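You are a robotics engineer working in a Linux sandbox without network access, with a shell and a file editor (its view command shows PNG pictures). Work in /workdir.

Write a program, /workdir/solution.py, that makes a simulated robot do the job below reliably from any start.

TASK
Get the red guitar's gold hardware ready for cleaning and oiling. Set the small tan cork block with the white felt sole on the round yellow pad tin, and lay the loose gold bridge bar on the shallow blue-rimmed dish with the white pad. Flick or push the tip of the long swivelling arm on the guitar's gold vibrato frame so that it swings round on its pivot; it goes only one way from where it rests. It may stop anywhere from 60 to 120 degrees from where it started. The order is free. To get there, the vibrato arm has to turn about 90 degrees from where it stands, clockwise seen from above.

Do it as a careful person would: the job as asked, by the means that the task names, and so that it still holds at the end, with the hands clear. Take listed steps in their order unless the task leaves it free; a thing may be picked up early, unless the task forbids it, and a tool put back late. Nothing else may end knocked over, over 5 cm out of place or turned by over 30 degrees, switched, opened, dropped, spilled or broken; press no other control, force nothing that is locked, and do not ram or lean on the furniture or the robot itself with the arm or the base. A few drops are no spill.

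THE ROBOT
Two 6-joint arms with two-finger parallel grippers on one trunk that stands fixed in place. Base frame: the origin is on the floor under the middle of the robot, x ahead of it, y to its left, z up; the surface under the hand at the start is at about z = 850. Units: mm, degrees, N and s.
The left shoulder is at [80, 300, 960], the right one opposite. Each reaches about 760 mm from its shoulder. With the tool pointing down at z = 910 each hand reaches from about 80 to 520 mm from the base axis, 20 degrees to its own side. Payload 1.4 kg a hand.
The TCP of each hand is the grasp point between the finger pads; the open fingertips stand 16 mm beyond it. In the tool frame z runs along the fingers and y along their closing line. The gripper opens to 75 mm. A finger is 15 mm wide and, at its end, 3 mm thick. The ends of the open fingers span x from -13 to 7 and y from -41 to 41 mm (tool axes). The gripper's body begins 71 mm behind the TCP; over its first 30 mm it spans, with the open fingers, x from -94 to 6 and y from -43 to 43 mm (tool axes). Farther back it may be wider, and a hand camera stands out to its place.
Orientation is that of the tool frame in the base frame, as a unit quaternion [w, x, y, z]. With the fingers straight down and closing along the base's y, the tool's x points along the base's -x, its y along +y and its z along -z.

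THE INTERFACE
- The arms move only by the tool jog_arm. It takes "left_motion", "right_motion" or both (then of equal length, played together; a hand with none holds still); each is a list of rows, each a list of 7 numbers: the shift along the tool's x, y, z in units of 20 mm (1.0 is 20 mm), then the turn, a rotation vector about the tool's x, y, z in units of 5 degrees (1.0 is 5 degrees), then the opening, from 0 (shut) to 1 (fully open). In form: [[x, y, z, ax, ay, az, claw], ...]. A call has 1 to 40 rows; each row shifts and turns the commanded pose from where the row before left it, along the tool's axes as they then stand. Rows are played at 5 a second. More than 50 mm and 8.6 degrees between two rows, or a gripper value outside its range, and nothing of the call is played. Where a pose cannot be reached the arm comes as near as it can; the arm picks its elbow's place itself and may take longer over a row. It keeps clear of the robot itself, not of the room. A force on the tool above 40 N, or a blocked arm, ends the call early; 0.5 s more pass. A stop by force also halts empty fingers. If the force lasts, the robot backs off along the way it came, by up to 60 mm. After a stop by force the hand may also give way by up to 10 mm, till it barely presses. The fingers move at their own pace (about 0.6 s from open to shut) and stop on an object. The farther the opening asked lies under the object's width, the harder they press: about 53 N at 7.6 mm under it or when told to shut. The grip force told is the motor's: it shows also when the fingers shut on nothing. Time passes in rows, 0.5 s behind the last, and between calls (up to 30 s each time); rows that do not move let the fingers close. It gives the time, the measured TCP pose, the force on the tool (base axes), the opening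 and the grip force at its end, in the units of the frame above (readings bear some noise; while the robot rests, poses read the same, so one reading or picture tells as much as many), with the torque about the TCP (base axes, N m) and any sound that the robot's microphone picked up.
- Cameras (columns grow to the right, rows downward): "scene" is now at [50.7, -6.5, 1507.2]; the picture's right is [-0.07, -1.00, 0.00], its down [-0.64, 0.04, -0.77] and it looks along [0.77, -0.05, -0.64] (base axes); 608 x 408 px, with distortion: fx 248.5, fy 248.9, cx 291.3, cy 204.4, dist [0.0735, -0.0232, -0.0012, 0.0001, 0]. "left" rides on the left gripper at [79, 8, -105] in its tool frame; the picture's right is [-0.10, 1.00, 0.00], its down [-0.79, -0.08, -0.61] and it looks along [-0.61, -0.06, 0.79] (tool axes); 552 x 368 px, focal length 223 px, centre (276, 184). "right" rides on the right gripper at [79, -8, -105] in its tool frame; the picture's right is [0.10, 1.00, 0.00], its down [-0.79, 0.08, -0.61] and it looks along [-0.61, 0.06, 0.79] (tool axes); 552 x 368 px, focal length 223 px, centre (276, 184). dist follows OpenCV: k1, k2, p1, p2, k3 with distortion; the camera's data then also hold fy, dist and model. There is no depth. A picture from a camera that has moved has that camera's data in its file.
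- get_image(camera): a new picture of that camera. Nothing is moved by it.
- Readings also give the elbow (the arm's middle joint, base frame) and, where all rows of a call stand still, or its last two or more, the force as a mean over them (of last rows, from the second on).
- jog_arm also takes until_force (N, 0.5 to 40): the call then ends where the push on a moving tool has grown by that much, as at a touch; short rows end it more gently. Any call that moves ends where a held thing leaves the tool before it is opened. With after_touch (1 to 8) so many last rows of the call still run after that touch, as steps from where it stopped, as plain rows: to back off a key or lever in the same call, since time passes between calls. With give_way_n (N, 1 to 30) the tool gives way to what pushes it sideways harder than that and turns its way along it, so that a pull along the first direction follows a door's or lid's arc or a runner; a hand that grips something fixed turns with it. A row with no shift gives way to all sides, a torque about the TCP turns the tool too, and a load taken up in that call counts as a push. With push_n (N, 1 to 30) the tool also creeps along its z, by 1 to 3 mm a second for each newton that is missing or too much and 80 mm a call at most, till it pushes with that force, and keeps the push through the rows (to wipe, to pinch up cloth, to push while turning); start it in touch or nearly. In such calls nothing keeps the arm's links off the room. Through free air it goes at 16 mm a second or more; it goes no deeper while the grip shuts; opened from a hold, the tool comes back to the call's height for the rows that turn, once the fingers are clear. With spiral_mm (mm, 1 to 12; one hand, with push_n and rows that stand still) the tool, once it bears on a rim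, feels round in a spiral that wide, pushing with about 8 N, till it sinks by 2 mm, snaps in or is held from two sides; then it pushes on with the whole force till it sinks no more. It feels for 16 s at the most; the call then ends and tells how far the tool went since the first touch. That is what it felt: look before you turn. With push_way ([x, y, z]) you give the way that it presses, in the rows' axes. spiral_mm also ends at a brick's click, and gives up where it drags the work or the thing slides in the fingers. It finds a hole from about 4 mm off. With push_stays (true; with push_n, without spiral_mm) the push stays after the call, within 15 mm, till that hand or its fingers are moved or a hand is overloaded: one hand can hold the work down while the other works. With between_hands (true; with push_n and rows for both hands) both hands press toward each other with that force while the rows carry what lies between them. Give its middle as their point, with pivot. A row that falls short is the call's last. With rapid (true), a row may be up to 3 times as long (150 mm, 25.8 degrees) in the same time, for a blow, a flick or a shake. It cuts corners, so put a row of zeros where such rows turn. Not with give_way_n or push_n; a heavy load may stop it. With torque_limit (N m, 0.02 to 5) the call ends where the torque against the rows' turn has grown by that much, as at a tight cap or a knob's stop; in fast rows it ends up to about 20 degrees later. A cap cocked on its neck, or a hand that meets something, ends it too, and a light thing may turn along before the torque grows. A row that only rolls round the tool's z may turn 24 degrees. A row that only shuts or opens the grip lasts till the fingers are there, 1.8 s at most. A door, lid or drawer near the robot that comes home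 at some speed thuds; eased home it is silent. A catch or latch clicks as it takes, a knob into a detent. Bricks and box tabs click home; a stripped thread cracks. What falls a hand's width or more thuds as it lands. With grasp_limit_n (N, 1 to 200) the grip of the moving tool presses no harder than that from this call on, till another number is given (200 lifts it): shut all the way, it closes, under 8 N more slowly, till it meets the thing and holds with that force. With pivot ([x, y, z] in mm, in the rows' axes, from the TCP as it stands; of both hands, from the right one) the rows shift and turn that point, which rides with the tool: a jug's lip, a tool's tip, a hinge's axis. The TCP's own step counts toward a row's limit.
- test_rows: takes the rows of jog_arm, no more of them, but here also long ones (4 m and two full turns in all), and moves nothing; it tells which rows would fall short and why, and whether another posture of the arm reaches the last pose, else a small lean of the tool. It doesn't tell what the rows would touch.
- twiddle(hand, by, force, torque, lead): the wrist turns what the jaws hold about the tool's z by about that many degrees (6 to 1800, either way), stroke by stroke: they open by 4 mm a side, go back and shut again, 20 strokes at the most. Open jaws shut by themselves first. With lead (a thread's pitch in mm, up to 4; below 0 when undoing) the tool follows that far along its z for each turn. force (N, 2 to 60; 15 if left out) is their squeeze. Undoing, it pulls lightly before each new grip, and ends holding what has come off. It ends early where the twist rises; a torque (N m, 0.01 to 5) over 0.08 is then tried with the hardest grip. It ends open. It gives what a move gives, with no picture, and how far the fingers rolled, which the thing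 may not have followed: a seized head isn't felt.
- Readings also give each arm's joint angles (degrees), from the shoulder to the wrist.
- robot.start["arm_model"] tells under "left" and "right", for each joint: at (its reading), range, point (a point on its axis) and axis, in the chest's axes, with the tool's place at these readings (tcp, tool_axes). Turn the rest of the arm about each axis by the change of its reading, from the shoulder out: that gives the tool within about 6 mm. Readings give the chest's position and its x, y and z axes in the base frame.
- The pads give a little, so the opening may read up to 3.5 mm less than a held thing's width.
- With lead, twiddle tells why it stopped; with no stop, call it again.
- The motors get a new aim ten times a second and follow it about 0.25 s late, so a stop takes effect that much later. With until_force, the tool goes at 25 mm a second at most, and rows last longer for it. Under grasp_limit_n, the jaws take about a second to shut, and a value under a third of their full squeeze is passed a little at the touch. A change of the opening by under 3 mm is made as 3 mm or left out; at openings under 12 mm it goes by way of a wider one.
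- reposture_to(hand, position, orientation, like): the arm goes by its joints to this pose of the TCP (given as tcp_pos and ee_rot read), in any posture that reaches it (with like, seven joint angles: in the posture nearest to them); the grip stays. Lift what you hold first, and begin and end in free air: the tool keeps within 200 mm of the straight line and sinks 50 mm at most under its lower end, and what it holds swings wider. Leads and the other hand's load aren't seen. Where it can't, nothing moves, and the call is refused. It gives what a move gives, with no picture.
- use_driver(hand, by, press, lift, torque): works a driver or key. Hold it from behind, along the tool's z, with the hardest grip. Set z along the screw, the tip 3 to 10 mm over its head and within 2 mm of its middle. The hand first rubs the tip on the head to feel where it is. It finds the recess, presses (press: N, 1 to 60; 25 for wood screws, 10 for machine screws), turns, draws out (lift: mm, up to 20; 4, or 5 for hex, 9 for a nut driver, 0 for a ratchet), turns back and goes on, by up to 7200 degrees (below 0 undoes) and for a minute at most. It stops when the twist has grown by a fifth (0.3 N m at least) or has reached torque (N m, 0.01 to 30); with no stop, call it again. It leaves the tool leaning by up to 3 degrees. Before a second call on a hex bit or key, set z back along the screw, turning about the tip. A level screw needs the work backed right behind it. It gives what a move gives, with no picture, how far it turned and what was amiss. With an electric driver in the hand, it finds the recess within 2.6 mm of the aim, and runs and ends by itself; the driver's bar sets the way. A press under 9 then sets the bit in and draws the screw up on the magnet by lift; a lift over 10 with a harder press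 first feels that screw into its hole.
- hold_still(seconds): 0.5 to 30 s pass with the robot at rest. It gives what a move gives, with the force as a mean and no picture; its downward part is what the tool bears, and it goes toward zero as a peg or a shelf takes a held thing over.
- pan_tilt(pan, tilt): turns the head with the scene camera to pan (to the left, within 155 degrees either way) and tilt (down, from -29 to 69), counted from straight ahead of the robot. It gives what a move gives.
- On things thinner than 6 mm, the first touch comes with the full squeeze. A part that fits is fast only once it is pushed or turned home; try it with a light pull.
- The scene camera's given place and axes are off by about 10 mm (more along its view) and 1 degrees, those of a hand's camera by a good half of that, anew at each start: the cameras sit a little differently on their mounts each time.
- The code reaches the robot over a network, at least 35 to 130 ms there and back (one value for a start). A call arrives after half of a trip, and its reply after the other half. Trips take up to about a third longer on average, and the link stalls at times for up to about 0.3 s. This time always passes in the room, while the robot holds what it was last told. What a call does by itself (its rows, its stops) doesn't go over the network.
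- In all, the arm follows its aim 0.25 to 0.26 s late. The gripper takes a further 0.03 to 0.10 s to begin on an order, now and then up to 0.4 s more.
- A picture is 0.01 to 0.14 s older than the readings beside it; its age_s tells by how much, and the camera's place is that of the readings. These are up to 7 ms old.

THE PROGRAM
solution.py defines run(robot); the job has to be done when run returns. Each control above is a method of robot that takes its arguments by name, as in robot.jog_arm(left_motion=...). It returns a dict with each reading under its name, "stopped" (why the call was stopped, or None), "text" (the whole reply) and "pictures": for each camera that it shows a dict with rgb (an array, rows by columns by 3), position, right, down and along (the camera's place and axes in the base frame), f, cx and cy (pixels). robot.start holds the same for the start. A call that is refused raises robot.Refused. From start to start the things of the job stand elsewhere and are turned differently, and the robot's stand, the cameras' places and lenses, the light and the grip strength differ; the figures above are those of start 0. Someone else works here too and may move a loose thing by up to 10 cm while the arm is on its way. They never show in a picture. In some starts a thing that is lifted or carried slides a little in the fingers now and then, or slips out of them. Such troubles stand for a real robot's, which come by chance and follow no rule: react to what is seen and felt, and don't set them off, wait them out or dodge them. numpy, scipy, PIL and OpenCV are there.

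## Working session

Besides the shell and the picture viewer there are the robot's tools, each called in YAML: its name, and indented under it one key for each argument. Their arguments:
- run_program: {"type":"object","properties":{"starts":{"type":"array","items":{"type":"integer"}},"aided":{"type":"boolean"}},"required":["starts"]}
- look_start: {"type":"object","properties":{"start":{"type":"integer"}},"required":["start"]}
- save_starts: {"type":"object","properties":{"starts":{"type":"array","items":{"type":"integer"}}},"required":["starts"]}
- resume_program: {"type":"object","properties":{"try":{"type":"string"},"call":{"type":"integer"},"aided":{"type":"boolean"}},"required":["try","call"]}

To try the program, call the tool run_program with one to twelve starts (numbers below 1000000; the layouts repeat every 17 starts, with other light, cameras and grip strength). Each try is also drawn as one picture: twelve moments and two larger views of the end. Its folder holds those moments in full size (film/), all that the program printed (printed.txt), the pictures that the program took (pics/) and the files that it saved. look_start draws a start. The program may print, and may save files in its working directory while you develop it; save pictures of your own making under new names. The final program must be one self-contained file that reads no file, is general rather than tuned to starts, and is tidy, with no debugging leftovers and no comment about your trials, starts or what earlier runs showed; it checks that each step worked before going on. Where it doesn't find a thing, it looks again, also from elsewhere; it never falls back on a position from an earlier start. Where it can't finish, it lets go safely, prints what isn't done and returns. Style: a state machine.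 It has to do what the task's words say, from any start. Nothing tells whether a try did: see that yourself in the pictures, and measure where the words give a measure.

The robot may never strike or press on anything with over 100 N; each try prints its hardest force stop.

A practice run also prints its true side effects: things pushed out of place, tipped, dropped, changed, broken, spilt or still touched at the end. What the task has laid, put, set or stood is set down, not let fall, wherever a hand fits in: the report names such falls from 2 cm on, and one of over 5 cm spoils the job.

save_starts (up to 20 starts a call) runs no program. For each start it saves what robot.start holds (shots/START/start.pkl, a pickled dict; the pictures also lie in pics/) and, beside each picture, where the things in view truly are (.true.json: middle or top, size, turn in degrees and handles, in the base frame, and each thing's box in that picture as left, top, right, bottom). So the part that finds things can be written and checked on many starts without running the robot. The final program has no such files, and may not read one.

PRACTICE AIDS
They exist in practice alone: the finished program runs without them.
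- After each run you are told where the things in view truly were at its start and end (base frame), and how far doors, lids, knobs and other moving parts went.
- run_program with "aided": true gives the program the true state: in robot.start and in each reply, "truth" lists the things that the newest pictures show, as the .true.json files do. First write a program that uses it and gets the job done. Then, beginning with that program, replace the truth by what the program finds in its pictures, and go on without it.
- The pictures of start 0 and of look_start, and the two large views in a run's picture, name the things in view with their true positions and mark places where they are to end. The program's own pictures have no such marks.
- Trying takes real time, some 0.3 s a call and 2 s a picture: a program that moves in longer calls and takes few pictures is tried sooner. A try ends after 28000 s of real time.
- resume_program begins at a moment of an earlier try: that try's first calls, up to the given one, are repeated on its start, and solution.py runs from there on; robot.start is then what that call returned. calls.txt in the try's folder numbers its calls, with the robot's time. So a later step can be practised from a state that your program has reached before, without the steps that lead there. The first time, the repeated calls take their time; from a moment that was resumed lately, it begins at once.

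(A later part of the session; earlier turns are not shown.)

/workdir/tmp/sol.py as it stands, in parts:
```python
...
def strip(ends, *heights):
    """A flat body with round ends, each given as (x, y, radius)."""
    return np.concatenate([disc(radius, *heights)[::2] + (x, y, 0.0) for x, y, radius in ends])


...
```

run_program:
  starts: [299999,300017,300035,300053,300071,300089,300107,300125,300143,300161,300179,300197]

```text
start 299999: the program ran to its end; ended at 199 s after 135 calls; force stops 0; side effects: none; picture: runs/034_start299999/film.png
truly, at the start (base frame, mm): felt polishing block middle [494.0, -92.0, 864.0], turned 25.0 degrees; oil pad tin middle [479.0, -271.0, 856.0], turned -111.0 degrees; gold guitar bridge middle [462.0, -25.0, 857.0], turned 20.0 degrees; alcohol pad dish middle [476.0, 188.0, 856.0], turned -147.0 degrees; vibrato arm middle [813.0, -21.0, 942.0], turned to 0.0 degrees (shut 0.0, open 130.0); guitar pick middle [448.0, -450.0, 851.0], turned -90.0 degrees; guitar pick middle [596.0, -321.0, 851.0], turned 40.0 degrees; gold control knob middle [400.0, -70.0, 857.0], turned -90.0 degrees; gold control knob middle [598.0, 172.0, 857.0], turned -90.0 degrees; gold control knob middle [635.0, 280.0, 857.0], turned -90.0 degrees; gold control knob middle [620.0, 210.0, 857.0], turned -90.0 degrees; soldering block middle [620.0, -485.0, 859.0], turned -90.0 degrees; tone link middle [747.0, 148.0, 905.0]; neck tone pot middle [762.0, 177.0, 914.0], turned -118.0 degrees; gauss meter middle [774.0, 515.0, 863.0], turned -78.0 degrees; polishing cloth middle [795.0, 164.0, 900.0], its own corners [[749.0, 272.0, 852.0], [696.0, 29.0, 901.0], [881.0, 78.0, 901.0], [874.0, 271.0, 901.0]], 95% lying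 open
truly, at the end (base frame, mm): felt polishing block middle [478.0, -272.0, 875.0], turned -1.0 degrees; oil pad tin middle [479.0, -271.0, 856.0], turned -111.0 degrees; gold guitar bridge middle [473.0, 189.0, 868.0], turned 45.0 degrees; alcohol pad dish middle [476.0, 188.0, 856.0], turned -147.0 degrees; vibrato arm middle [821.0, 43.0, 942.0], turned to 80.1 degrees (shut 0.0, open 130.0); guitar pick middle [448.0, -450.0, 851.0], turned -90.0 degrees; felt oil dauber middle [610.0, 430.0, 877.0], turned -55.0 degrees; guitar pick middle [596.0, -321.0, 851.0], turned 40.0 degrees; soldering block middle [620.0, -485.0, 859.0], turned -90.0 degrees; gold control knob middle [635.0, 280.0, 857.0], turned -90.0 degrees; gold control knob middle [400.0, -70.0, 857.0], turned -90.0 degrees; gold control knob middle [620.0, 210.0, 857.0], turned -90.0 degrees; guitar pick middle [692.0, -379.0, 853.0], turned 110.0 degrees; gold control knob middle [598.0, 172.0, 857.0], turned -90.0 degrees; brass wool tip cleaner middle [650.0, -670.0, 863.0], turned -90.0 degrees; guitar pick middle [750.0, -397.0, 853.0], turned -15.0 degrees
truly, parts that move: vibrato arm turns from 0 (shut) to 130 (open) degrees: 0 at the start, 0 to 80.1 on the way, 80.1 at the end; neck tone pot shaft turns from 0 (shut) to 300 (open) degrees: 95 at the start, 95 to 95 on the way, 95 at the end; bridge tone pot shaft turns from 0 (shut) to 300 (open) degrees: 205 at the start, 205 to 205 on the way, 205 at the end; vibrato rocker turns from -2 (shut) to 12 (open) degrees: -0 at the start, -0.2 to 0.5 on the way, 0.2 at the end; bridge volume pot shaft turns from 0 (shut) to 300 (open) degrees: 260 at the start, 260 to 260 on the way, 260 at the end

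start 300017: the program ran to its end; ended at 199 s after 131 calls; force stops 0; side effects: none; picture: runs/034_start300017/film.png
truly, at the start (base frame, mm): felt polishing block middle [421.0, -51.0, 864.0], turned -72.0 degrees; oil pad tin middle [501.0, -198.0, 856.0], turned 3.0 degrees; gold guitar bridge middle [508.0, 7.0, 857.0], turned -17.0 degrees; alcohol pad dish middle [447.0, 292.0, 856.0], turned 114.0 degrees; vibrato arm middle [813.0, 79.0, 942.0], turned to 0.0 degrees (shut 0.0, open 130.0); guitar pick middle [448.0, -350.0, 851.0], turned -90.0 degrees; gold control knob middle [598.0, 272.0, 857.0], turned -90.0 degrees; guitar pick middle [596.0, -221.0, 851.0], turned 40.0 degrees; gold control knob middle [620.0, 310.0, 857.0], turned -90.0 degrees; soldering block middle [620.0, -385.0, 859.0], turned -90.0 degrees; gold control knob middle [400.0, 30.0, 857.0], turned -90.0 degrees; guitar pick middle [692.0, -279.0, 853.0], turned 110.0 degrees; felt oil dauber middle [610.0, 530.0, 877.0], turned -55.0 degrees; tone link middle [747.0, 248.0, 905.0]; guitar pick middle [750.0, -297.0, 853.0], turned -15.0 degrees; neck tone pot middle [762.0, 277.0, 914.0], turned -118.0 degrees
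truly, at the end (base frame, mm): felt polishing block middle [497.0, -195.0, 875.0], turned -91.0 degrees; oil pad tin middle [501.0, -198.0, 856.0], turned 3.0 degrees; gold guitar bridge middle [445.0, 294.0, 868.0], turned 0.0 degrees; alcohol pad dish middle [447.0, 292.0, 856.0], turned 114.0 degrees; vibrato arm middle [823.0, 145.0, 942.0], turned to 83.2 degrees (shut 0.0, open 130.0); guitar pick middle [448.0, -350.0, 851.0], turned -90.0 degrees; soldering block middle [620.0, -385.0, 859.0], turned -90.0 degrees; felt oil dauber middle [610.0, 530.0, 877.0], turned -55.0 degrees; gold control knob middle [598.0, 272.0, 857.0], turned -90.0 degrees; gold control knob middle [635.0, 380.0, 857.0], turned -90.0 degrees; gold control knob middle [620.0, 310.0, 857.0], turned -90.0 degrees; guitar pick middle [596.0, -221.0, 851.0], turned 40.0 degrees; brass wool tip cleaner middle [650.0, -570.0, 863.0], turned -90.0 degrees; guitar pick middle [692.0, -279.0, 853.0], turned 110.0 degrees; gold control knob middle [400.0, 30.0, 857.0], turned -90.0 degrees; soldering iron middle [719.0, -470.0, 898.0], turned 180.0 degrees
truly, parts that move: vibrato arm turns from 0 (shut) to 130 (open) degrees: 0 at the start, 0 to 83.2 on the way, 83.2 at the end; bridge tone pot shaft turns from 0 (shut) to 300 (open) degrees: 205 at the start, 205 to 205 on the way, 205 at the end; bridge volume pot shaft turns from 0 (shut) to 300 (open) degrees: 260 at the start, 260 to 260 on the way, 260 at the end; vibrato rocker turns from -2 (shut) to 12 (open) degrees: -0 at the start, -0.2 to 0.5 on the way, 0.2 at the end

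start 300035: the program ran to its end; ended at 192 s after 135 calls; force stops 0; side effects: none; picture: runs/034_start300035/film.png
truly, at the start (base frame, mm): felt polishing block middle [454.0, -133.0, 864.0], turned 45.0 degrees; oil pad tin middle [531.0, -282.0, 856.0], turned 25.0 degrees; gold guitar bridge middle [463.0, -35.0, 857.0], turned -37.0 degrees; alcohol pad dish middle [453.0, 232.0, 856.0], turned -94.0 degrees; vibrato arm middle [813.0, -21.0, 942.0], turned to 0.0 degrees (shut 0.0, open 130.0); guitar pick middle [448.0, -450.0, 851.0], turned -90.0 degrees; guitar pick middle [596.0, -321.0, 851.0], turned 40.0 degrees; gold control knob middle [400.0, -70.0, 857.0], turned -90.0 degrees; gold control knob middle [635.0, 280.0, 857.0], turned -90.0 degrees; gold control knob middle [598.0, 172.0, 857.0], turned -90.0 degrees; gold control knob middle [620.0, 210.0, 857.0], turned -90.0 degrees; soldering block middle [620.0, -485.0, 859.0], turned -90.0 degrees; guitar pick middle [692.0, -379.0, 853.0], turned 110.0 degrees; guitar pick middle [750.0, -397.0, 853.0], turned -15.0 degrees; tone link middle [747.0, 148.0, 905.0]; neck tone pot middle [762.0, 177.0, 914.0], turned -118.0 degrees
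truly, at the end (base frame, mm): felt polishing block middle [530.0, -282.0, 875.0], turned 15.0 degrees; oil pad tin middle [531.0, -282.0, 856.0], turned 25.0 degrees; gold guitar bridge middle [451.0, 233.0, 868.0], turned -15.0 degrees; alcohol pad dish middle [453.0, 232.0, 856.0], turned -94.0 degrees; vibrato arm middle [822.0, 43.0, 942.0], turned to 80.6 degrees (shut 0.0, open 130.0); guitar pick middle [448.0, -450.0, 851.0], turned -90.0 degrees; felt oil dauber middle [610.0, 430.0, 877.0], turned -55.0 degrees; guitar pick middle [596.0, -321.0, 851.0], turned 40.0 degrees; soldering block middle [620.0, -485.0, 859.0], turned -90.0 degrees; gold control knob middle [635.0, 280.0, 857.0], turned -90.0 degrees; gold control knob middle [400.0, -70.0, 857.0], turned -90.0 degrees; gold control knob middle [620.0, 210.0, 857.0], turned -90.0 degrees; guitar pick middle [692.0, -379.0, 853.0], turned 110.0 degrees; gold control knob middle [598.0, 172.0, 857.0], turned -90.0 degrees; brass wool tip cleaner middle [650.0, -670.0, 863.0], turned -90.0 degrees; guitar pick middle [750.0, -397.0, 853.0], turned -15.0 degrees
truly, parts that move: vibrato arm turns from 0 (shut) to 130 (open) degrees: 0 at the start, 0 to 80.6 on the way, 80.6 at the end; meter key slides from 0 (shut) to 2 (open) mm: -0 at the start, -0 to -0 on the way, -0 at the end; neck tone pot shaft turns from 0 (shut) to 300 (open) degrees: 95 at the start, 95 to 95 on the way, 95 at the end; bridge tone pot shaft turns from 0 (shut) to 300 (open) degrees: 205 at the start, 205 to 205 on the way, 205 at the end; vibrato rocker turns from -2 (shut) to 12 (open) degrees: -0 at the start, -0.1 to 0.5 on the way, 0.2 at the end; bridge volume pot shaft turns from 0 (shut) to 300 (open) degrees: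 260 at the start, 260 to 260 on the way, 260 at the end

start 300053: the program ran to its end; ended at 200 s after 138 calls; force stops 0; side effects: none; picture: runs/034_start300053/film.png
truly, at the start (base frame, mm): felt polishing block middle [467.0, 17.0, 864.0], turned 53.0 degrees; oil pad tin middle [507.0, -78.0, 856.0], turned 150.0 degrees; gold guitar bridge middle [528.0, 151.0, 857.0], turned -5.0 degrees; alcohol pad dish middle [411.0, 177.0, 856.0], turned 159.0 degrees; vibrato arm middle [813.0, 79.0, 942.0], turned to 0.0 degrees (shut 0.0, open 130.0); guitar pick middle [448.0, -350.0, 851.0], turned -90.0 degrees; gold control knob middle [598.0, 272.0, 857.0], turned -90.0 degrees; guitar pick middle [596.0, -221.0, 851.0], turned 40.0 degrees; gold control knob middle [620.0, 310.0, 857.0], turned -90.0 degrees; soldering block middle [620.0, -385.0, 859.0], turned -90.0 degrees; gold control knob middle [635.0, 380.0, 857.0], turned -90.0 degrees; gold control knob middle [400.0, 30.0, 857.0], turned -90.0 degrees; guitar pick middle [692.0, -279.0, 853.0], turned 110.0 degrees; felt oil dauber middle [610.0, 530.0, 877.0], turned -55.0 degrees; tone link middle [747.0, 248.0, 905.0]; guitar pick middle [750.0, -297.0, 853.0], turned -15.0 degrees
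truly, at the end (base frame, mm): felt polishing block middle [509.0, -80.0, 875.0], turned 45.0 degrees; oil pad tin middle [507.0, -78.0, 856.0], turned 150.0 degrees; gold guitar bridge middle [408.0, 178.0, 868.0], turned 0.0 degrees; alcohol pad dish middle [411.0, 177.0, 856.0], turned 159.0 degrees; vibrato arm middle [822.0, 144.0, 942.0], turned to 81.8 degrees (shut 0.0, open 130.0); guitar pick middle [448.0, -350.0, 851.0], turned -90.0 degrees; soldering block middle [620.0, -385.0, 859.0], turned -90.0 degrees; felt oil dauber middle [610.0, 530.0, 877.0], turned -55.0 degrees; gold control knob middle [598.0, 272.0, 857.0], turned -90.0 degrees; gold control knob middle [635.0, 380.0, 857.0], turned -90.0 degrees; gold control knob middle [620.0, 310.0, 857.0], turned -90.0 degrees; guitar pick middle [596.0, -221.0, 851.0], turned 40.0 degrees; brass wool tip cleaner middle [650.0, -570.0, 863.0], turned -90.0 degrees; guitar pick middle [692.0, -279.0, 853.0], turned 110.0 degrees; gold control knob middle [400.0, 30.0, 857.0], turned -90.0 degrees; soldering iron middle [719.0, -470.0, 898.0], turned 180.0 degrees
truly, parts that move: vibrato arm turns from 0 (shut) to 130 (open) degrees: 0 at the start, 0 to 81.8 on the way, 81.8 at the end; bridge tone pot shaft turns from 0 (shut) to 300 (open) degrees: 205 at the start, 205 to 205 on the way, 205 at the end; bridge volume pot shaft turns from 0 (shut) to 300 (open) degrees: 260 at the start, 260 to 260 on the way, 260 at the end; vibrato rocker turns from -2 (shut) to 12 (open) degrees: -0 at the start, -0.1 to 0.9 on the way, 0.2 at the end

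start 300071: the program ran to its end; ended at 193 s after 141 calls; force stops 0; side effects: none; picture: runs/034_start300071/film.png
truly, at the start (base frame, mm): felt polishing block middle [446.0, -44.0, 864.0], turned 104.0 degrees; oil pad tin middle [521.0, -170.0, 856.0], turned 31.0 degrees; gold guitar bridge middle [469.0, 180.0, 857.0], turned -77.0 degrees; alcohol pad dish middle [522.0, 290.0, 856.0], turned 98.0 degrees; vibrato arm middle [813.0, 179.0, 942.0], turned to 0.0 degrees (shut 0.0, open 130.0); guitar pick middle [448.0, -250.0, 851.0], turned -90.0 degrees; gold control knob middle [400.0, 130.0, 857.0], turned -90.0 degrees; gold control knob middle [598.0, 372.0, 857.0], turned -90.0 degrees; soldering block middle [620.0, -285.0, 859.0], turned -90.0 degrees; guitar pick middle [596.0, -121.0, 851.0], turned 40.0 degrees; guitar pick middle [692.0, -179.0, 853.0], turned 110.0 degrees; tone link middle [747.0, 348.0, 905.0]; soldering iron middle [719.0, -370.0, 898.0], turned 180.0 degrees; iron stand middle [745.0, -370.0, 878.0], turned -90.0 degrees; copper earth claw middle [595.0, -605.0, 854.0], turned -65.0 degrees; guitar pick middle [750.0, -197.0, 853.0], turned -15.0 degrees
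truly, at the end (base frame, mm): felt polishing block middle [514.0, -166.0, 875.0], turned 90.0 degrees; oil pad tin middle [521.0, -170.0, 856.0], turned 31.0 degrees; gold guitar bridge middle [519.0, 289.0, 868.0], turned -15.0 degrees; alcohol pad dish middle [522.0, 290.0, 856.0], turned 98.0 degrees; vibrato arm middle [823.0, 244.0, 942.0], turned to 82.5 degrees (shut 0.0, open 130.0); guitar pick middle [448.0, -250.0, 851.0], turned -90.0 degrees; gold control knob middle [598.0, 372.0, 857.0], turned -90.0 degrees; gold control knob middle [620.0, 410.0, 857.0], turned -90.0 degrees; gold control knob middle [400.0, 130.0, 857.0], turned -90.0 degrees; gold control knob middle [635.0, 480.0, 857.0], turned -90.0 degrees; soldering block middle [620.0, -285.0, 859.0], turned -90.0 degrees; brass wool tip cleaner middle [650.0, -470.0, 863.0], turned -90.0 degrees; copper earth claw middle [595.0, -605.0, 854.0], turned -65.0 degrees; felt oil dauber middle [610.0, 630.0, 877.0], turned -55.0 degrees; copper earth claw middle [655.0, -600.0, 854.0], turned 70.0 degrees; copper earth claw middle [625.0, -660.0, 854.0], turned -140.0 degrees
truly, parts that move: vibrato arm turns from 0 (shut) to 130 (open) degrees: 0 at the start, 0 to 82.5 on the way, 82.5 at the end; vibrato rocker turns from -2 (shut) to 12 (open) degrees: -0 at the start, -0.2 to 0.5 on the way, 0.2 at the end; bridge tone pot shaft turns from 0 (shut) to 300 (open) degrees: 205 at the start, 205 to 205 on the way, 205 at the end; bridge volume pot shaft turns from 0 (shut) to 300 (open) degrees: 260 at the start, 260 to 260 on the way, 260 at the end; neck tone pot shaft turns from 0 (shut) to 300 (open) degrees: 95 at the start, 95 to 95 on the way, 95 at the end

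start 300089: the program ran to its end; ended at 260 s after 177 calls; force stops 0; side effects: none; picture: runs/034_start300089/film.png
truly, at the start (base frame, mm): felt polishing block middle [531.0, -282.0, 864.0], turned 121.0 degrees; oil pad tin middle [381.0, -215.0, 856.0], turned 147.0 degrees; gold guitar bridge middle [498.0, 28.0, 857.0], turned -170.0 degrees; alcohol pad dish middle [377.0, 145.0, 856.0], turned 8.0 degrees; vibrato arm middle [813.0, -21.0, 942.0], turned to 0.0 degrees (shut 0.0, open 130.0); guitar pick middle [448.0, -450.0, 851.0], turned -90.0 degrees; gold control knob middle [598.0, 172.0, 857.0], turned -90.0 degrees; gold control knob middle [635.0, 280.0, 857.0], turned -90.0 degrees; gold control knob middle [620.0, 210.0, 857.0], turned -90.0 degrees; soldering block middle [620.0, -485.0, 859.0], turned -90.0 degrees; brass wool tip cleaner middle [650.0, -670.0, 863.0], turned -90.0 degrees; guitar pick middle [596.0, -321.0, 851.0], turned 40.0 degrees; gold control knob middle [400.0, -70.0, 857.0], turned -90.0 degrees; copper earth claw middle [595.0, -805.0, 854.0], turned -65.0 degrees; tone link middle [747.0, 148.0, 905.0]; neck tone pot middle [762.0, 177.0, 914.0], turned -118.0 degrees
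truly, at the end (base frame, mm): felt polishing block middle [383.0, -212.0, 875.0], turned 134.0 degrees; oil pad tin middle [381.0, -215.0, 856.0], turned 147.0 degrees; gold guitar bridge middle [374.0, 146.0, 868.0], turned -165.0 degrees; alcohol pad dish middle [377.0, 145.0, 856.0], turned 8.0 degrees; vibrato arm middle [818.0, 40.0, 942.0], turned to 75.6 degrees (shut 0.0, open 130.0); guitar pick middle [448.0, -450.0, 851.0], turned -90.0 degrees; felt oil dauber middle [610.0, 430.0, 877.0], turned -55.0 degrees; guitar pick middle [596.0, -321.0, 851.0], turned 40.0 degrees; soldering block middle [620.0, -485.0, 859.0], turned -90.0 degrees; gold control knob middle [635.0, 280.0, 857.0], turned -90.0 degrees; gold control knob middle [400.0, -70.0, 857.0], turned -90.0 degrees; gold control knob middle [620.0, 210.0, 857.0], turned -90.0 degrees; guitar pick middle [692.0, -379.0, 853.0], turned 110.0 degrees; gold control knob middle [598.0, 172.0, 857.0], turned -90.0 degrees; brass wool tip cleaner middle [650.0, -670.0, 863.0], turned -90.0 degrees; guitar pick middle [750.0, -397.0, 853.0], turned -15.0 degrees
truly, parts that move: vibrato arm turns from 0 (shut) to 130 (open) degrees: 0 at the start, 0 to 79.6 on the way, 75.6 at the end; neck tone pot shaft turns from 0 (shut) to 300 (open) degrees: 95 at the start, 95 to 95 on the way, 95 at the end; bridge tone pot shaft turns from 0 (shut) to 300 (open) degrees: 205 at the start, 205 to 205 on the way, 205 at the end; vibrato rocker turns from -2 (shut) to 12 (open) degrees: -0 at the start, -0 to 0.7 on the way, 0.2 at the end; bridge volume pot shaft turns from 0 (shut) to 300 (open) degrees: 260 at the start, 260 to 260 on the way, 260 at the end

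start 300107: the program ran to its end; ended at 235 s after 160 calls; force stops 0; side effects: none; picture: runs/034_start300107/film.png
truly, at the start (base frame, mm): felt polishing block middle [524.0, -245.0, 864.0], turned -139.0 degrees; oil pad tin middle [463.0, -385.0, 856.0], turned -152.0 degrees; gold guitar bridge middle [435.0, 26.0, 857.0], turned -121.0 degrees; alcohol pad dish middle [473.0, 212.0, 856.0], turned 31.0 degrees; vibrato arm middle [813.0, -21.0, 942.0], turned to 0.0 degrees (shut 0.0, open 130.0); guitar pick middle [448.0, -450.0, 851.0], turned -90.0 degrees; guitar pick middle [596.0, -321.0, 851.0], turned 40.0 degrees; gold control knob middle [400.0, -70.0, 857.0], turned -90.0 degrees; gold control knob middle [598.0, 172.0, 857.0], turned -90.0 degrees; gold control knob middle [635.0, 280.0, 857.0], turned -90.0 degrees; gold control knob middle [620.0, 210.0, 857.0], turned -90.0 degrees; felt oil dauber middle [610.0, 430.0, 877.0], turned -55.0 degrees; soldering block middle [620.0, -485.0, 859.0], turned -90.0 degrees; tone link middle [747.0, 148.0, 905.0]; neck tone pot middle [762.0, 177.0, 914.0], turned -118.0 degrees; meter key middle [742.0, 508.0, 875.0], slid to -0.0 (shut 0.0, open 2.0)
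truly, at the end (base frame, mm): felt polishing block middle [464.0, -388.0, 875.0], turned -166.0 degrees; oil pad tin middle [463.0, -385.0, 856.0], turned -152.0 degrees; gold guitar bridge middle [474.0, 213.0, 868.0], turned -105.0 degrees; alcohol pad dish middle [473.0, 212.0, 856.0], turned 31.0 degrees; vibrato arm middle [821.0, 43.0, 942.0], turned to 80.5 degrees (shut 0.0, open 130.0); guitar pick middle [448.0, -450.0, 851.0], turned -90.0 degrees; felt oil dauber middle [610.0, 430.0, 877.0], turned -55.0 degrees; guitar pick middle [596.0, -321.0, 851.0], turned 40.0 degrees; soldering block middle [620.0, -485.0, 859.0], turned -90.0 degrees; gold control knob middle [635.0, 280.0, 857.0], turned -90.0 degrees; gold control knob middle [400.0, -70.0, 857.0], turned -90.0 degrees; gold control knob middle [620.0, 210.0, 857.0], turned -90.0 degrees; guitar pick middle [692.0, -379.0, 853.0], turned 110.0 degrees; gold control knob middle [598.0, 172.0, 857.0], turned -90.0 degrees; brass wool tip cleaner middle [650.0, -670.0, 863.0], turned -90.0 degrees; guitar pick middle [750.0, -397.0, 853.0], turned -15.0 degrees
truly, parts that move: vibrato arm turns from 0 (shut) to 130 (open) degrees: 0 at the start, 0 to 80.5 on the way, 80.5 at the end; meter key slides from 0 (shut) to 2 (open) mm: -0 at the start, -0 to -0 on the way, -0 at the end; neck tone pot shaft turns from 0 (shut) to 300 (open) degrees: 95 at the start, 95 to 95 on the way, 95 at the end; bridge tone pot shaft turns from 0 (shut) to 300 (open) degrees: 205 at the start, 205 to 205 on the way, 205 at the end; vibrato rocker turns from -2 (shut) to 12 (open) degrees: -0 at the start, -1.2 to 0.2 on the way, 0.2 at the end; bridge volume pot shaft turns from 0 (shut) to 300 (open)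 degrees: 260 at the start, 260 to 260 on the way, 260 at the end

start 300125: the program ran to its end; ended at 237 s after 150 calls; force stops 0; side effects: none; picture: runs/034_start300125/film.png
truly, at the start (base frame, mm): felt polishing block middle [410.0, -169.0, 864.0], turned -109.0 degrees; oil pad tin middle [526.0, -173.0, 856.0], turned 56.0 degrees; gold guitar bridge middle [541.0, -16.0, 857.0], turned -121.0 degrees; alcohol pad dish middle [443.0, 230.0, 856.0], turned -61.0 degrees; vibrato arm middle [813.0, -21.0, 942.0], turned to 0.0 degrees (shut 0.0, open 130.0); guitar pick middle [448.0, -450.0, 851.0], turned -90.0 degrees; guitar pick middle [596.0, -321.0, 851.0], turned 40.0 degrees; gold control knob middle [400.0, -70.0, 857.0], turned -90.0 degrees; gold control knob middle [635.0, 280.0, 857.0], turned -90.0 degrees; gold control knob middle [598.0, 172.0, 857.0], turned -90.0 degrees; gold control knob middle [620.0, 210.0, 857.0], turned -90.0 degrees; felt oil dauber middle [610.0, 430.0, 877.0], turned -55.0 degrees; soldering block middle [620.0, -485.0, 859.0], turned -90.0 degrees; tone link middle [747.0, 148.0, 905.0]; neck tone pot middle [762.0, 177.0, 914.0], turned -118.0 degrees; meter key middle [742.0, 508.0, 875.0], slid to -0.0 (shut 0.0, open 2.0)
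truly, at the end (base frame, mm): felt polishing block middle [525.0, -174.0, 875.0], turned -150.0 degrees; oil pad tin middle [526.0, -173.0, 856.0], turned 56.0 degrees; gold guitar bridge middle [441.0, 234.0, 868.0], turned -76.0 degrees; alcohol pad dish middle [443.0, 230.0, 856.0], turned -61.0 degrees; vibrato arm middle [821.0, 43.0, 942.0], turned to 79.9 degrees (shut 0.0, open 130.0); guitar pick middle [448.0, -450.0, 851.0], turned -90.0 degrees; felt oil dauber middle [610.0, 430.0, 877.0], turned -55.0 degrees; guitar pick middle [596.0, -321.0, 851.0], turned 40.0 degrees; soldering block middle [620.0, -485.0, 859.0], turned -90.0 degrees; gold control knob middle [635.0, 280.0, 857.0], turned -90.0 degrees; gold control knob middle [400.0, -70.0, 857.0], turned -90.0 degrees; gold control knob middle [620.0, 210.0, 857.0], turned -90.0 degrees; guitar pick middle [692.0, -379.0, 853.0], turned 110.0 degrees; gold control knob middle [598.0, 172.0, 857.0], turned -90.0 degrees; brass wool tip cleaner middle [650.0, -670.0, 863.0], turned -90.0 degrees; guitar pick middle [750.0, -397.0, 853.0], turned -15.0 degrees
truly, parts that move: vibrato arm turns from 0 (shut) to 130 (open) degrees: 0 at the start, 0 to 79.9 on the way, 79.9 at the end; meter key slides from 0 (shut) to 2 (open) mm: -0 at the start, -0 to -0 on the way, -0 at the end; neck tone pot shaft turns from 0 (shut) to 300 (open) degrees: 95 at the start, 95 to 95 on the way, 95 at the end; bridge tone pot shaft turns from 0 (shut) to 300 (open) degrees: 205 at the start, 205 to 205 on the way, 205 at the end; vibrato rocker turns from -2 (shut) to 12 (open) degrees: -0 at the start, -0 to 0.3 on the way, 0.2 at the end; bridge volume pot shaft turns from 0 (shut) to 300 (open) degrees: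 260 at the start, 260 to 260 on the way, 260 at the end

start 300143: the program ran to its end; ended at 178 s after 130 calls; force stops 0; side effects: none; picture: runs/034_start300143/film.png
truly, at the start (base frame, mm): felt polishing block middle [555.0, -63.0, 864.0], turned 56.0 degrees; oil pad tin middle [388.0, -67.0, 856.0], turned -96.0 degrees; gold guitar bridge middle [416.0, 175.0, 857.0], turned -178.0 degrees; alcohol pad dish middle [438.0, 312.0, 856.0], turned 82.0 degrees; vibrato arm middle [813.0, 179.0, 942.0], turned to 0.0 degrees (shut 0.0, open 130.0); guitar pick middle [448.0, -250.0, 851.0], turned -90.0 degrees; gold control knob middle [400.0, 130.0, 857.0], turned -90.0 degrees; soldering block middle [620.0, -285.0, 859.0], turned -90.0 degrees; guitar pick middle [596.0, -121.0, 851.0], turned 40.0 degrees; brass wool tip cleaner middle [650.0, -470.0, 863.0], turned -90.0 degrees; guitar pick middle [692.0, -179.0, 853.0], turned 110.0 degrees; soldering iron middle [719.0, -370.0, 898.0], turned 180.0 degrees; tone link middle [747.0, 348.0, 905.0]; iron stand middle [745.0, -370.0, 878.0], turned -90.0 degrees; copper earth claw middle [595.0, -605.0, 854.0], turned -65.0 degrees; guitar pick middle [750.0, -197.0, 853.0], turned -15.0 degrees
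truly, at the end (base frame, mm): felt polishing block middle [385.0, -66.0, 875.0], turned 59.0 degrees; oil pad tin middle [388.0, -67.0, 856.0], turned -95.0 degrees; gold guitar bridge middle [435.0, 312.0, 868.0], turned -151.0 degrees; alcohol pad dish middle [438.0, 312.0, 856.0], turned 82.0 degrees; vibrato arm middle [824.0, 245.0, 942.0], turned to 84.1 degrees (shut 0.0, open 130.0); guitar pick middle [448.0, -250.0, 851.0], turned -90.0 degrees; gold control knob middle [598.0, 372.0, 857.0], turned -90.0 degrees; gold control knob middle [620.0, 410.0, 857.0], turned -90.0 degrees; gold control knob middle [400.0, 130.0, 857.0], turned -90.0 degrees; gold control knob middle [635.0, 480.0, 857.0], turned -90.0 degrees; soldering block middle [620.0, -285.0, 859.0], turned -90.0 degrees; brass wool tip cleaner middle [650.0, -470.0, 863.0], turned -90.0 degrees; copper earth claw middle [595.0, -605.0, 854.0], turned -65.0 degrees; felt oil dauber middle [610.0, 630.0, 877.0], turned -55.0 degrees; copper earth claw middle [655.0, -600.0, 854.0], turned 70.0 degrees; copper earth claw middle [625.0, -660.0, 854.0], turned -140.0 degrees
truly, parts that move: vibrato arm turns from 0 (shut) to 130 (open) degrees: 0 at the start, 0 to 84.1 on the way, 84.1 at the end; vibrato rocker turns from -2 (shut) to 12 (open) degrees: -0 at the start, -0.1 to 0.6 on the way, 0.2 at the end; bridge volume pot shaft turns from 0 (shut) to 300 (open) degrees: 260 at the start, 260 to 260 on the way, 260 at the end; bridge tone pot shaft turns from 0 (shut) to 300 (open) degrees: 205 at the start, 205 to 205 on the way, 205 at the end

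start 300161: the program ran to its end; ended at 191 s after 137 calls; force stops 0; side effects: none; picture: runs/034_start300161/film.png
truly, at the start (base frame, mm): felt polishing block middle [534.0, 19.0, 864.0], turned 166.0 degrees; oil pad tin middle [393.0, -129.0, 856.0], turned -163.0 degrees; gold guitar bridge middle [480.0, 315.0, 857.0], turned 89.0 degrees; alcohol pad dish middle [401.0, 241.0, 856.0], turned 145.0 degrees; vibrato arm middle [813.0, 179.0, 942.0], turned to 0.0 degrees (shut 0.0, open 130.0); guitar pick middle [448.0, -250.0, 851.0], turned -90.0 degrees; gold control knob middle [400.0, 130.0, 857.0], turned -90.0 degrees; soldering block middle [620.0, -285.0, 859.0], turned -90.0 degrees; guitar pick middle [596.0, -121.0, 851.0], turned 40.0 degrees; guitar pick middle [692.0, -179.0, 853.0], turned 110.0 degrees; tone link middle [747.0, 348.0, 905.0]; soldering iron middle [719.0, -370.0, 898.0], turned 180.0 degrees; iron stand middle [745.0, -370.0, 878.0], turned -90.0 degrees; copper earth claw middle [595.0, -605.0, 854.0], turned -65.0 degrees; guitar pick middle [750.0, -197.0, 853.0], turned -15.0 degrees; neck tone pot middle [762.0, 377.0, 914.0], turned -118.0 degrees
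truly, at the end (base frame, mm): felt polishing block middle [395.0, -128.0, 875.0], turned 165.0 degrees; oil pad tin middle [394.0, -129.0, 856.0], turned -163.0 degrees; gold guitar bridge middle [399.0, 241.0, 868.0], turned 75.0 degrees; alcohol pad dish middle [401.0, 241.0, 856.0], turned 145.0 degrees; vibrato arm middle [825.0, 246.0, 942.0], turned to 86.1 degrees (shut 0.0, open 130.0); guitar pick middle [448.0, -250.0, 851.0], turned -90.0 degrees; gold control knob middle [598.0, 372.0, 857.0], turned -90.0 degrees; gold control knob middle [620.0, 410.0, 857.0], turned -90.0 degrees; gold control knob middle [400.0, 130.0, 857.0], turned -90.0 degrees; gold control knob middle [635.0, 480.0, 857.0], turned -90.0 degrees; brass wool tip cleaner middle [650.0, -470.0, 863.0], turned -90.0 degrees; soldering block middle [620.0, -285.0, 859.0], turned -90.0 degrees; copper earth claw middle [595.0, -605.0, 854.0], turned -65.0 degrees; felt oil dauber middle [610.0, 630.0, 877.0], turned -55.0 degrees; copper earth claw middle [655.0, -600.0, 854.0], turned 70.0 degrees; copper earth claw middle [625.0, -660.0, 854.0], turned -140.0 degrees
truly, parts that move: vibrato arm turns from 0 (shut) to 130 (open) degrees: 0 at the start, 0 to 86.1 on the way, 86.1 at the end; vibrato rocker turns from -2 (shut) to 12 (open) degrees: -0 at the start, -0.1 to 0.7 on the way, 0.2 at the end; bridge volume pot shaft turns from 0 (shut) to 300 (open) degrees: 260 at the start, 260 to 260 on the way, 260 at the end; bridge tone pot shaft turns from 0 (shut) to 300 (open) degrees: 205 at the start, 205 to 205 on the way, 205 at the end

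start 300179: the program ran to its end; ended at 224 s after 144 calls; force stops 0; side effects: none; picture: runs/034_start300179/film.png
truly, at the start (base frame, mm): felt polishing block middle [469.0, -177.0, 864.0], turned 114.0 degrees; oil pad tin middle [412.0, -376.0, 856.0], turned -42.0 degrees; gold guitar bridge middle [503.0, 19.0, 857.0], turned -39.0 degrees; alcohol pad dish middle [502.0, 186.0, 856.0], turned -82.0 degrees; vibrato arm middle [813.0, -21.0, 942.0], turned to 0.0 degrees (shut 0.0, open 130.0); guitar pick middle [448.0, -450.0, 851.0], turned -90.0 degrees; guitar pick middle [596.0, -321.0, 851.0], turned 40.0 degrees; gold control knob middle [400.0, -70.0, 857.0], turned -90.0 degrees; gold control knob middle [598.0, 172.0, 857.0], turned -90.0 degrees; gold control knob middle [635.0, 280.0, 857.0], turned -90.0 degrees; gold control knob middle [620.0, 210.0, 857.0], turned -90.0 degrees; soldering block middle [620.0, -485.0, 859.0], turned -90.0 degrees; tone link middle [747.0, 148.0, 905.0]; neck tone pot middle [762.0, 177.0, 914.0], turned -118.0 degrees; gauss meter middle [774.0, 515.0, 863.0], turned -78.0 degrees; polishing cloth middle [795.0, 164.0, 900.0], its own corners [[749.0, 272.0, 852.0], [696.0, 29.0, 901.0], [881.0, 78.0, 901.0], [874.0, 271.0, 901.0]], 95% lying open
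truly, at the end (base frame, mm): felt polishing block middle [415.0, -377.0, 875.0], turned 90.0 degrees; oil pad tin middle [412.0, -376.0, 856.0], turned -42.0 degrees; gold guitar bridge middle [500.0, 187.0, 868.0], turned -16.0 degrees; alcohol pad dish middle [502.0, 186.0, 856.0], turned -82.0 degrees; vibrato arm middle [822.0, 44.0, 942.0], turned to 81.7 degrees (shut 0.0, open 130.0); guitar pick middle [448.0, -450.0, 851.0], turned -90.0 degrees; felt oil dauber middle [610.0, 430.0, 877.0], turned -55.0 degrees; guitar pick middle [596.0, -321.0, 851.0], turned 40.0 degrees; soldering block middle [620.0, -485.0, 859.0], turned -90.0 degrees; gold control knob middle [635.0, 280.0, 857.0], turned -90.0 degrees; gold control knob middle [400.0, -70.0, 857.0], turned -90.0 degrees; gold control knob middle [620.0, 210.0, 857.0], turned -90.0 degrees; guitar pick middle [692.0, -379.0, 853.0], turned 110.0 degrees; gold control knob middle [598.0, 172.0, 857.0], turned -90.0 degrees; brass wool tip cleaner middle [650.0, -670.0, 863.0], turned -90.0 degrees; guitar pick middle [750.0, -397.0, 853.0], turned -15.0 degrees
truly, parts that move: vibrato arm turns from 0 (shut) to 130 (open) degrees: 0 at the start, 0 to 81.7 on the way, 81.7 at the end; neck tone pot shaft turns from 0 (shut) to 300 (open) degrees: 95 at the start, 95 to 95 on the way, 95 at the end; bridge tone pot shaft turns from 0 (shut) to 300 (open) degrees: 205 at the start, 205 to 205 on the way, 205 at the end; vibrato rocker turns from -2 (shut) to 12 (open) degrees: -0 at the start, -0.2 to 0.4 on the way, 0.2 at the end; bridge volume pot shaft turns from 0 (shut) to 300 (open) degrees: 260 at the start, 260 to 260 on the way, 260 at the end

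start 300197: the program ran to its end; ended at 187 s after 130 calls; force stops 0; side effects: none; picture: runs/034_start300197/film.png
truly, at the start (base frame, mm): felt polishing block middle [510.0, -154.0, 864.0], turned 50.0 degrees; oil pad tin middle [427.0, -270.0, 856.0], turned -66.0 degrees; gold guitar bridge middle [537.0, 20.0, 857.0], turned 126.0 degrees; alcohol pad dish middle [457.0, 222.0, 856.0], turned -27.0 degrees; vibrato arm middle [813.0, 79.0, 942.0], turned to 0.0 degrees (shut 0.0, open 130.0); guitar pick middle [448.0, -350.0, 851.0], turned -90.0 degrees; gold control knob middle [598.0, 272.0, 857.0], turned -90.0 degrees; guitar pick middle [596.0, -221.0, 851.0], turned 40.0 degrees; gold control knob middle [620.0, 310.0, 857.0], turned -90.0 degrees; soldering block middle [620.0, -385.0, 859.0], turned -90.0 degrees; gold control knob middle [635.0, 380.0, 857.0], turned -90.0 degrees; gold control knob middle [400.0, 30.0, 857.0], turned -90.0 degrees; guitar pick middle [692.0, -279.0, 853.0], turned 110.0 degrees; felt oil dauber middle [610.0, 530.0, 877.0], turned -55.0 degrees; tone link middle [747.0, 248.0, 905.0]; guitar pick middle [750.0, -297.0, 853.0], turned -15.0 degrees
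truly, at the end (base frame, mm): felt polishing block middle [425.0, -270.0, 875.0], turned 29.0 degrees; oil pad tin middle [427.0, -270.0, 856.0], turned -66.0 degrees; gold guitar bridge middle [455.0, 223.0, 868.0], turned 151.0 degrees; alcohol pad dish middle [457.0, 222.0, 856.0], turned -27.0 degrees; vibrato arm middle [823.0, 144.0, 942.0], turned to 82.4 degrees (shut 0.0, open 130.0); guitar pick middle [448.0, -350.0, 851.0], turned -90.0 degrees; soldering block middle [620.0, -385.0, 859.0], turned -90.0 degrees; felt oil dauber middle [610.0, 530.0, 877.0], turned -55.0 degrees; gold control knob middle [598.0, 272.0, 857.0], turned -90.0 degrees; gold control knob middle [635.0, 380.0, 857.0], turned -90.0 degrees; gold control knob middle [620.0, 310.0, 857.0], turned -90.0 degrees; guitar pick middle [596.0, -221.0, 851.0], turned 40.0 degrees; brass wool tip cleaner middle [650.0, -570.0, 863.0], turned -90.0 degrees; guitar pick middle [692.0, -279.0, 853.0], turned 110.0 degrees; gold control knob middle [400.0, 30.0, 857.0], turned -90.0 degrees; soldering iron middle [719.0, -470.0, 898.0], turned 180.0 degrees
truly, parts that move: vibrato arm turns from 0 (shut) to 130 (open) degrees: 0 at the start, 0 to 82.4 on the way, 82.4 at the end; bridge tone pot shaft turns from 0 (shut) to 300 (open) degrees: 205 at the start, 205 to 205 on the way, 205 at the end; bridge volume pot shaft turns from 0 (shut) to 300 (open) degrees: 260 at the start, 260 to 260 on the way, 260 at the end; vibrato rocker turns from -2 (shut) to 12 (open) degrees: -0 at the start, -0.5 to 0.4 on the way, 0.2 at the end; neck tone pot shaft turns from 0 (shut) to 300 (open) degrees: 95 at the start, 95 to 95 on the way, 95 at the end
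```

```bash
cd /workdir; cat > tmp/pat.py <<'E'
import sys,glob,os
for d in sorted(glob.glob(f'runs/{sys.argv[1]}_start*')):
    ps=sorted(glob.glob(d+'/pics/*.png'))
    s=''.join(os.path.basename(p).split('_')[1][0].upper() for p in ps)
    pr=open(d+'/printed.txt').read().strip() if os.path.exists(d+'/printed.txt') else None
    print(d, s[18:], repr(pr)[:150])
E
python3 tmp/pat.py 034
```

```text
runs/034_start299999 SRRRRSLLLLSLLLSRRRS ''
runs/034_start300017 SLLLLSLLLLLLLSRRRS ''
runs/034_start300035 SRRRRSLLLLSLLLSRRRS ''
runs/034_start300053 SLLLLSLLLSRRRS ''
runs/034_start300071 SLLLLSLLLSRRRSS ''
runs/034_start300089 SRRRRSLLLLSLLSLLLSRRRRRS ''
runs/034_start300107 SRRRRSLLLLSLLSLLLSRRRS ''
runs/034_start300125 SRRRRSLLLLSRRSLLLSRRRS ''
runs/034_start300143 SLLLLSLLLLLSRRRSS ''
runs/034_start300161 SLLLLSLLLSLRRRS ''
runs/034_start300179 SRRRRSLLLLSLLLLLLLSRRRS ''
runs/034_start300197 SLLLLSLLLSRRRS ''
```

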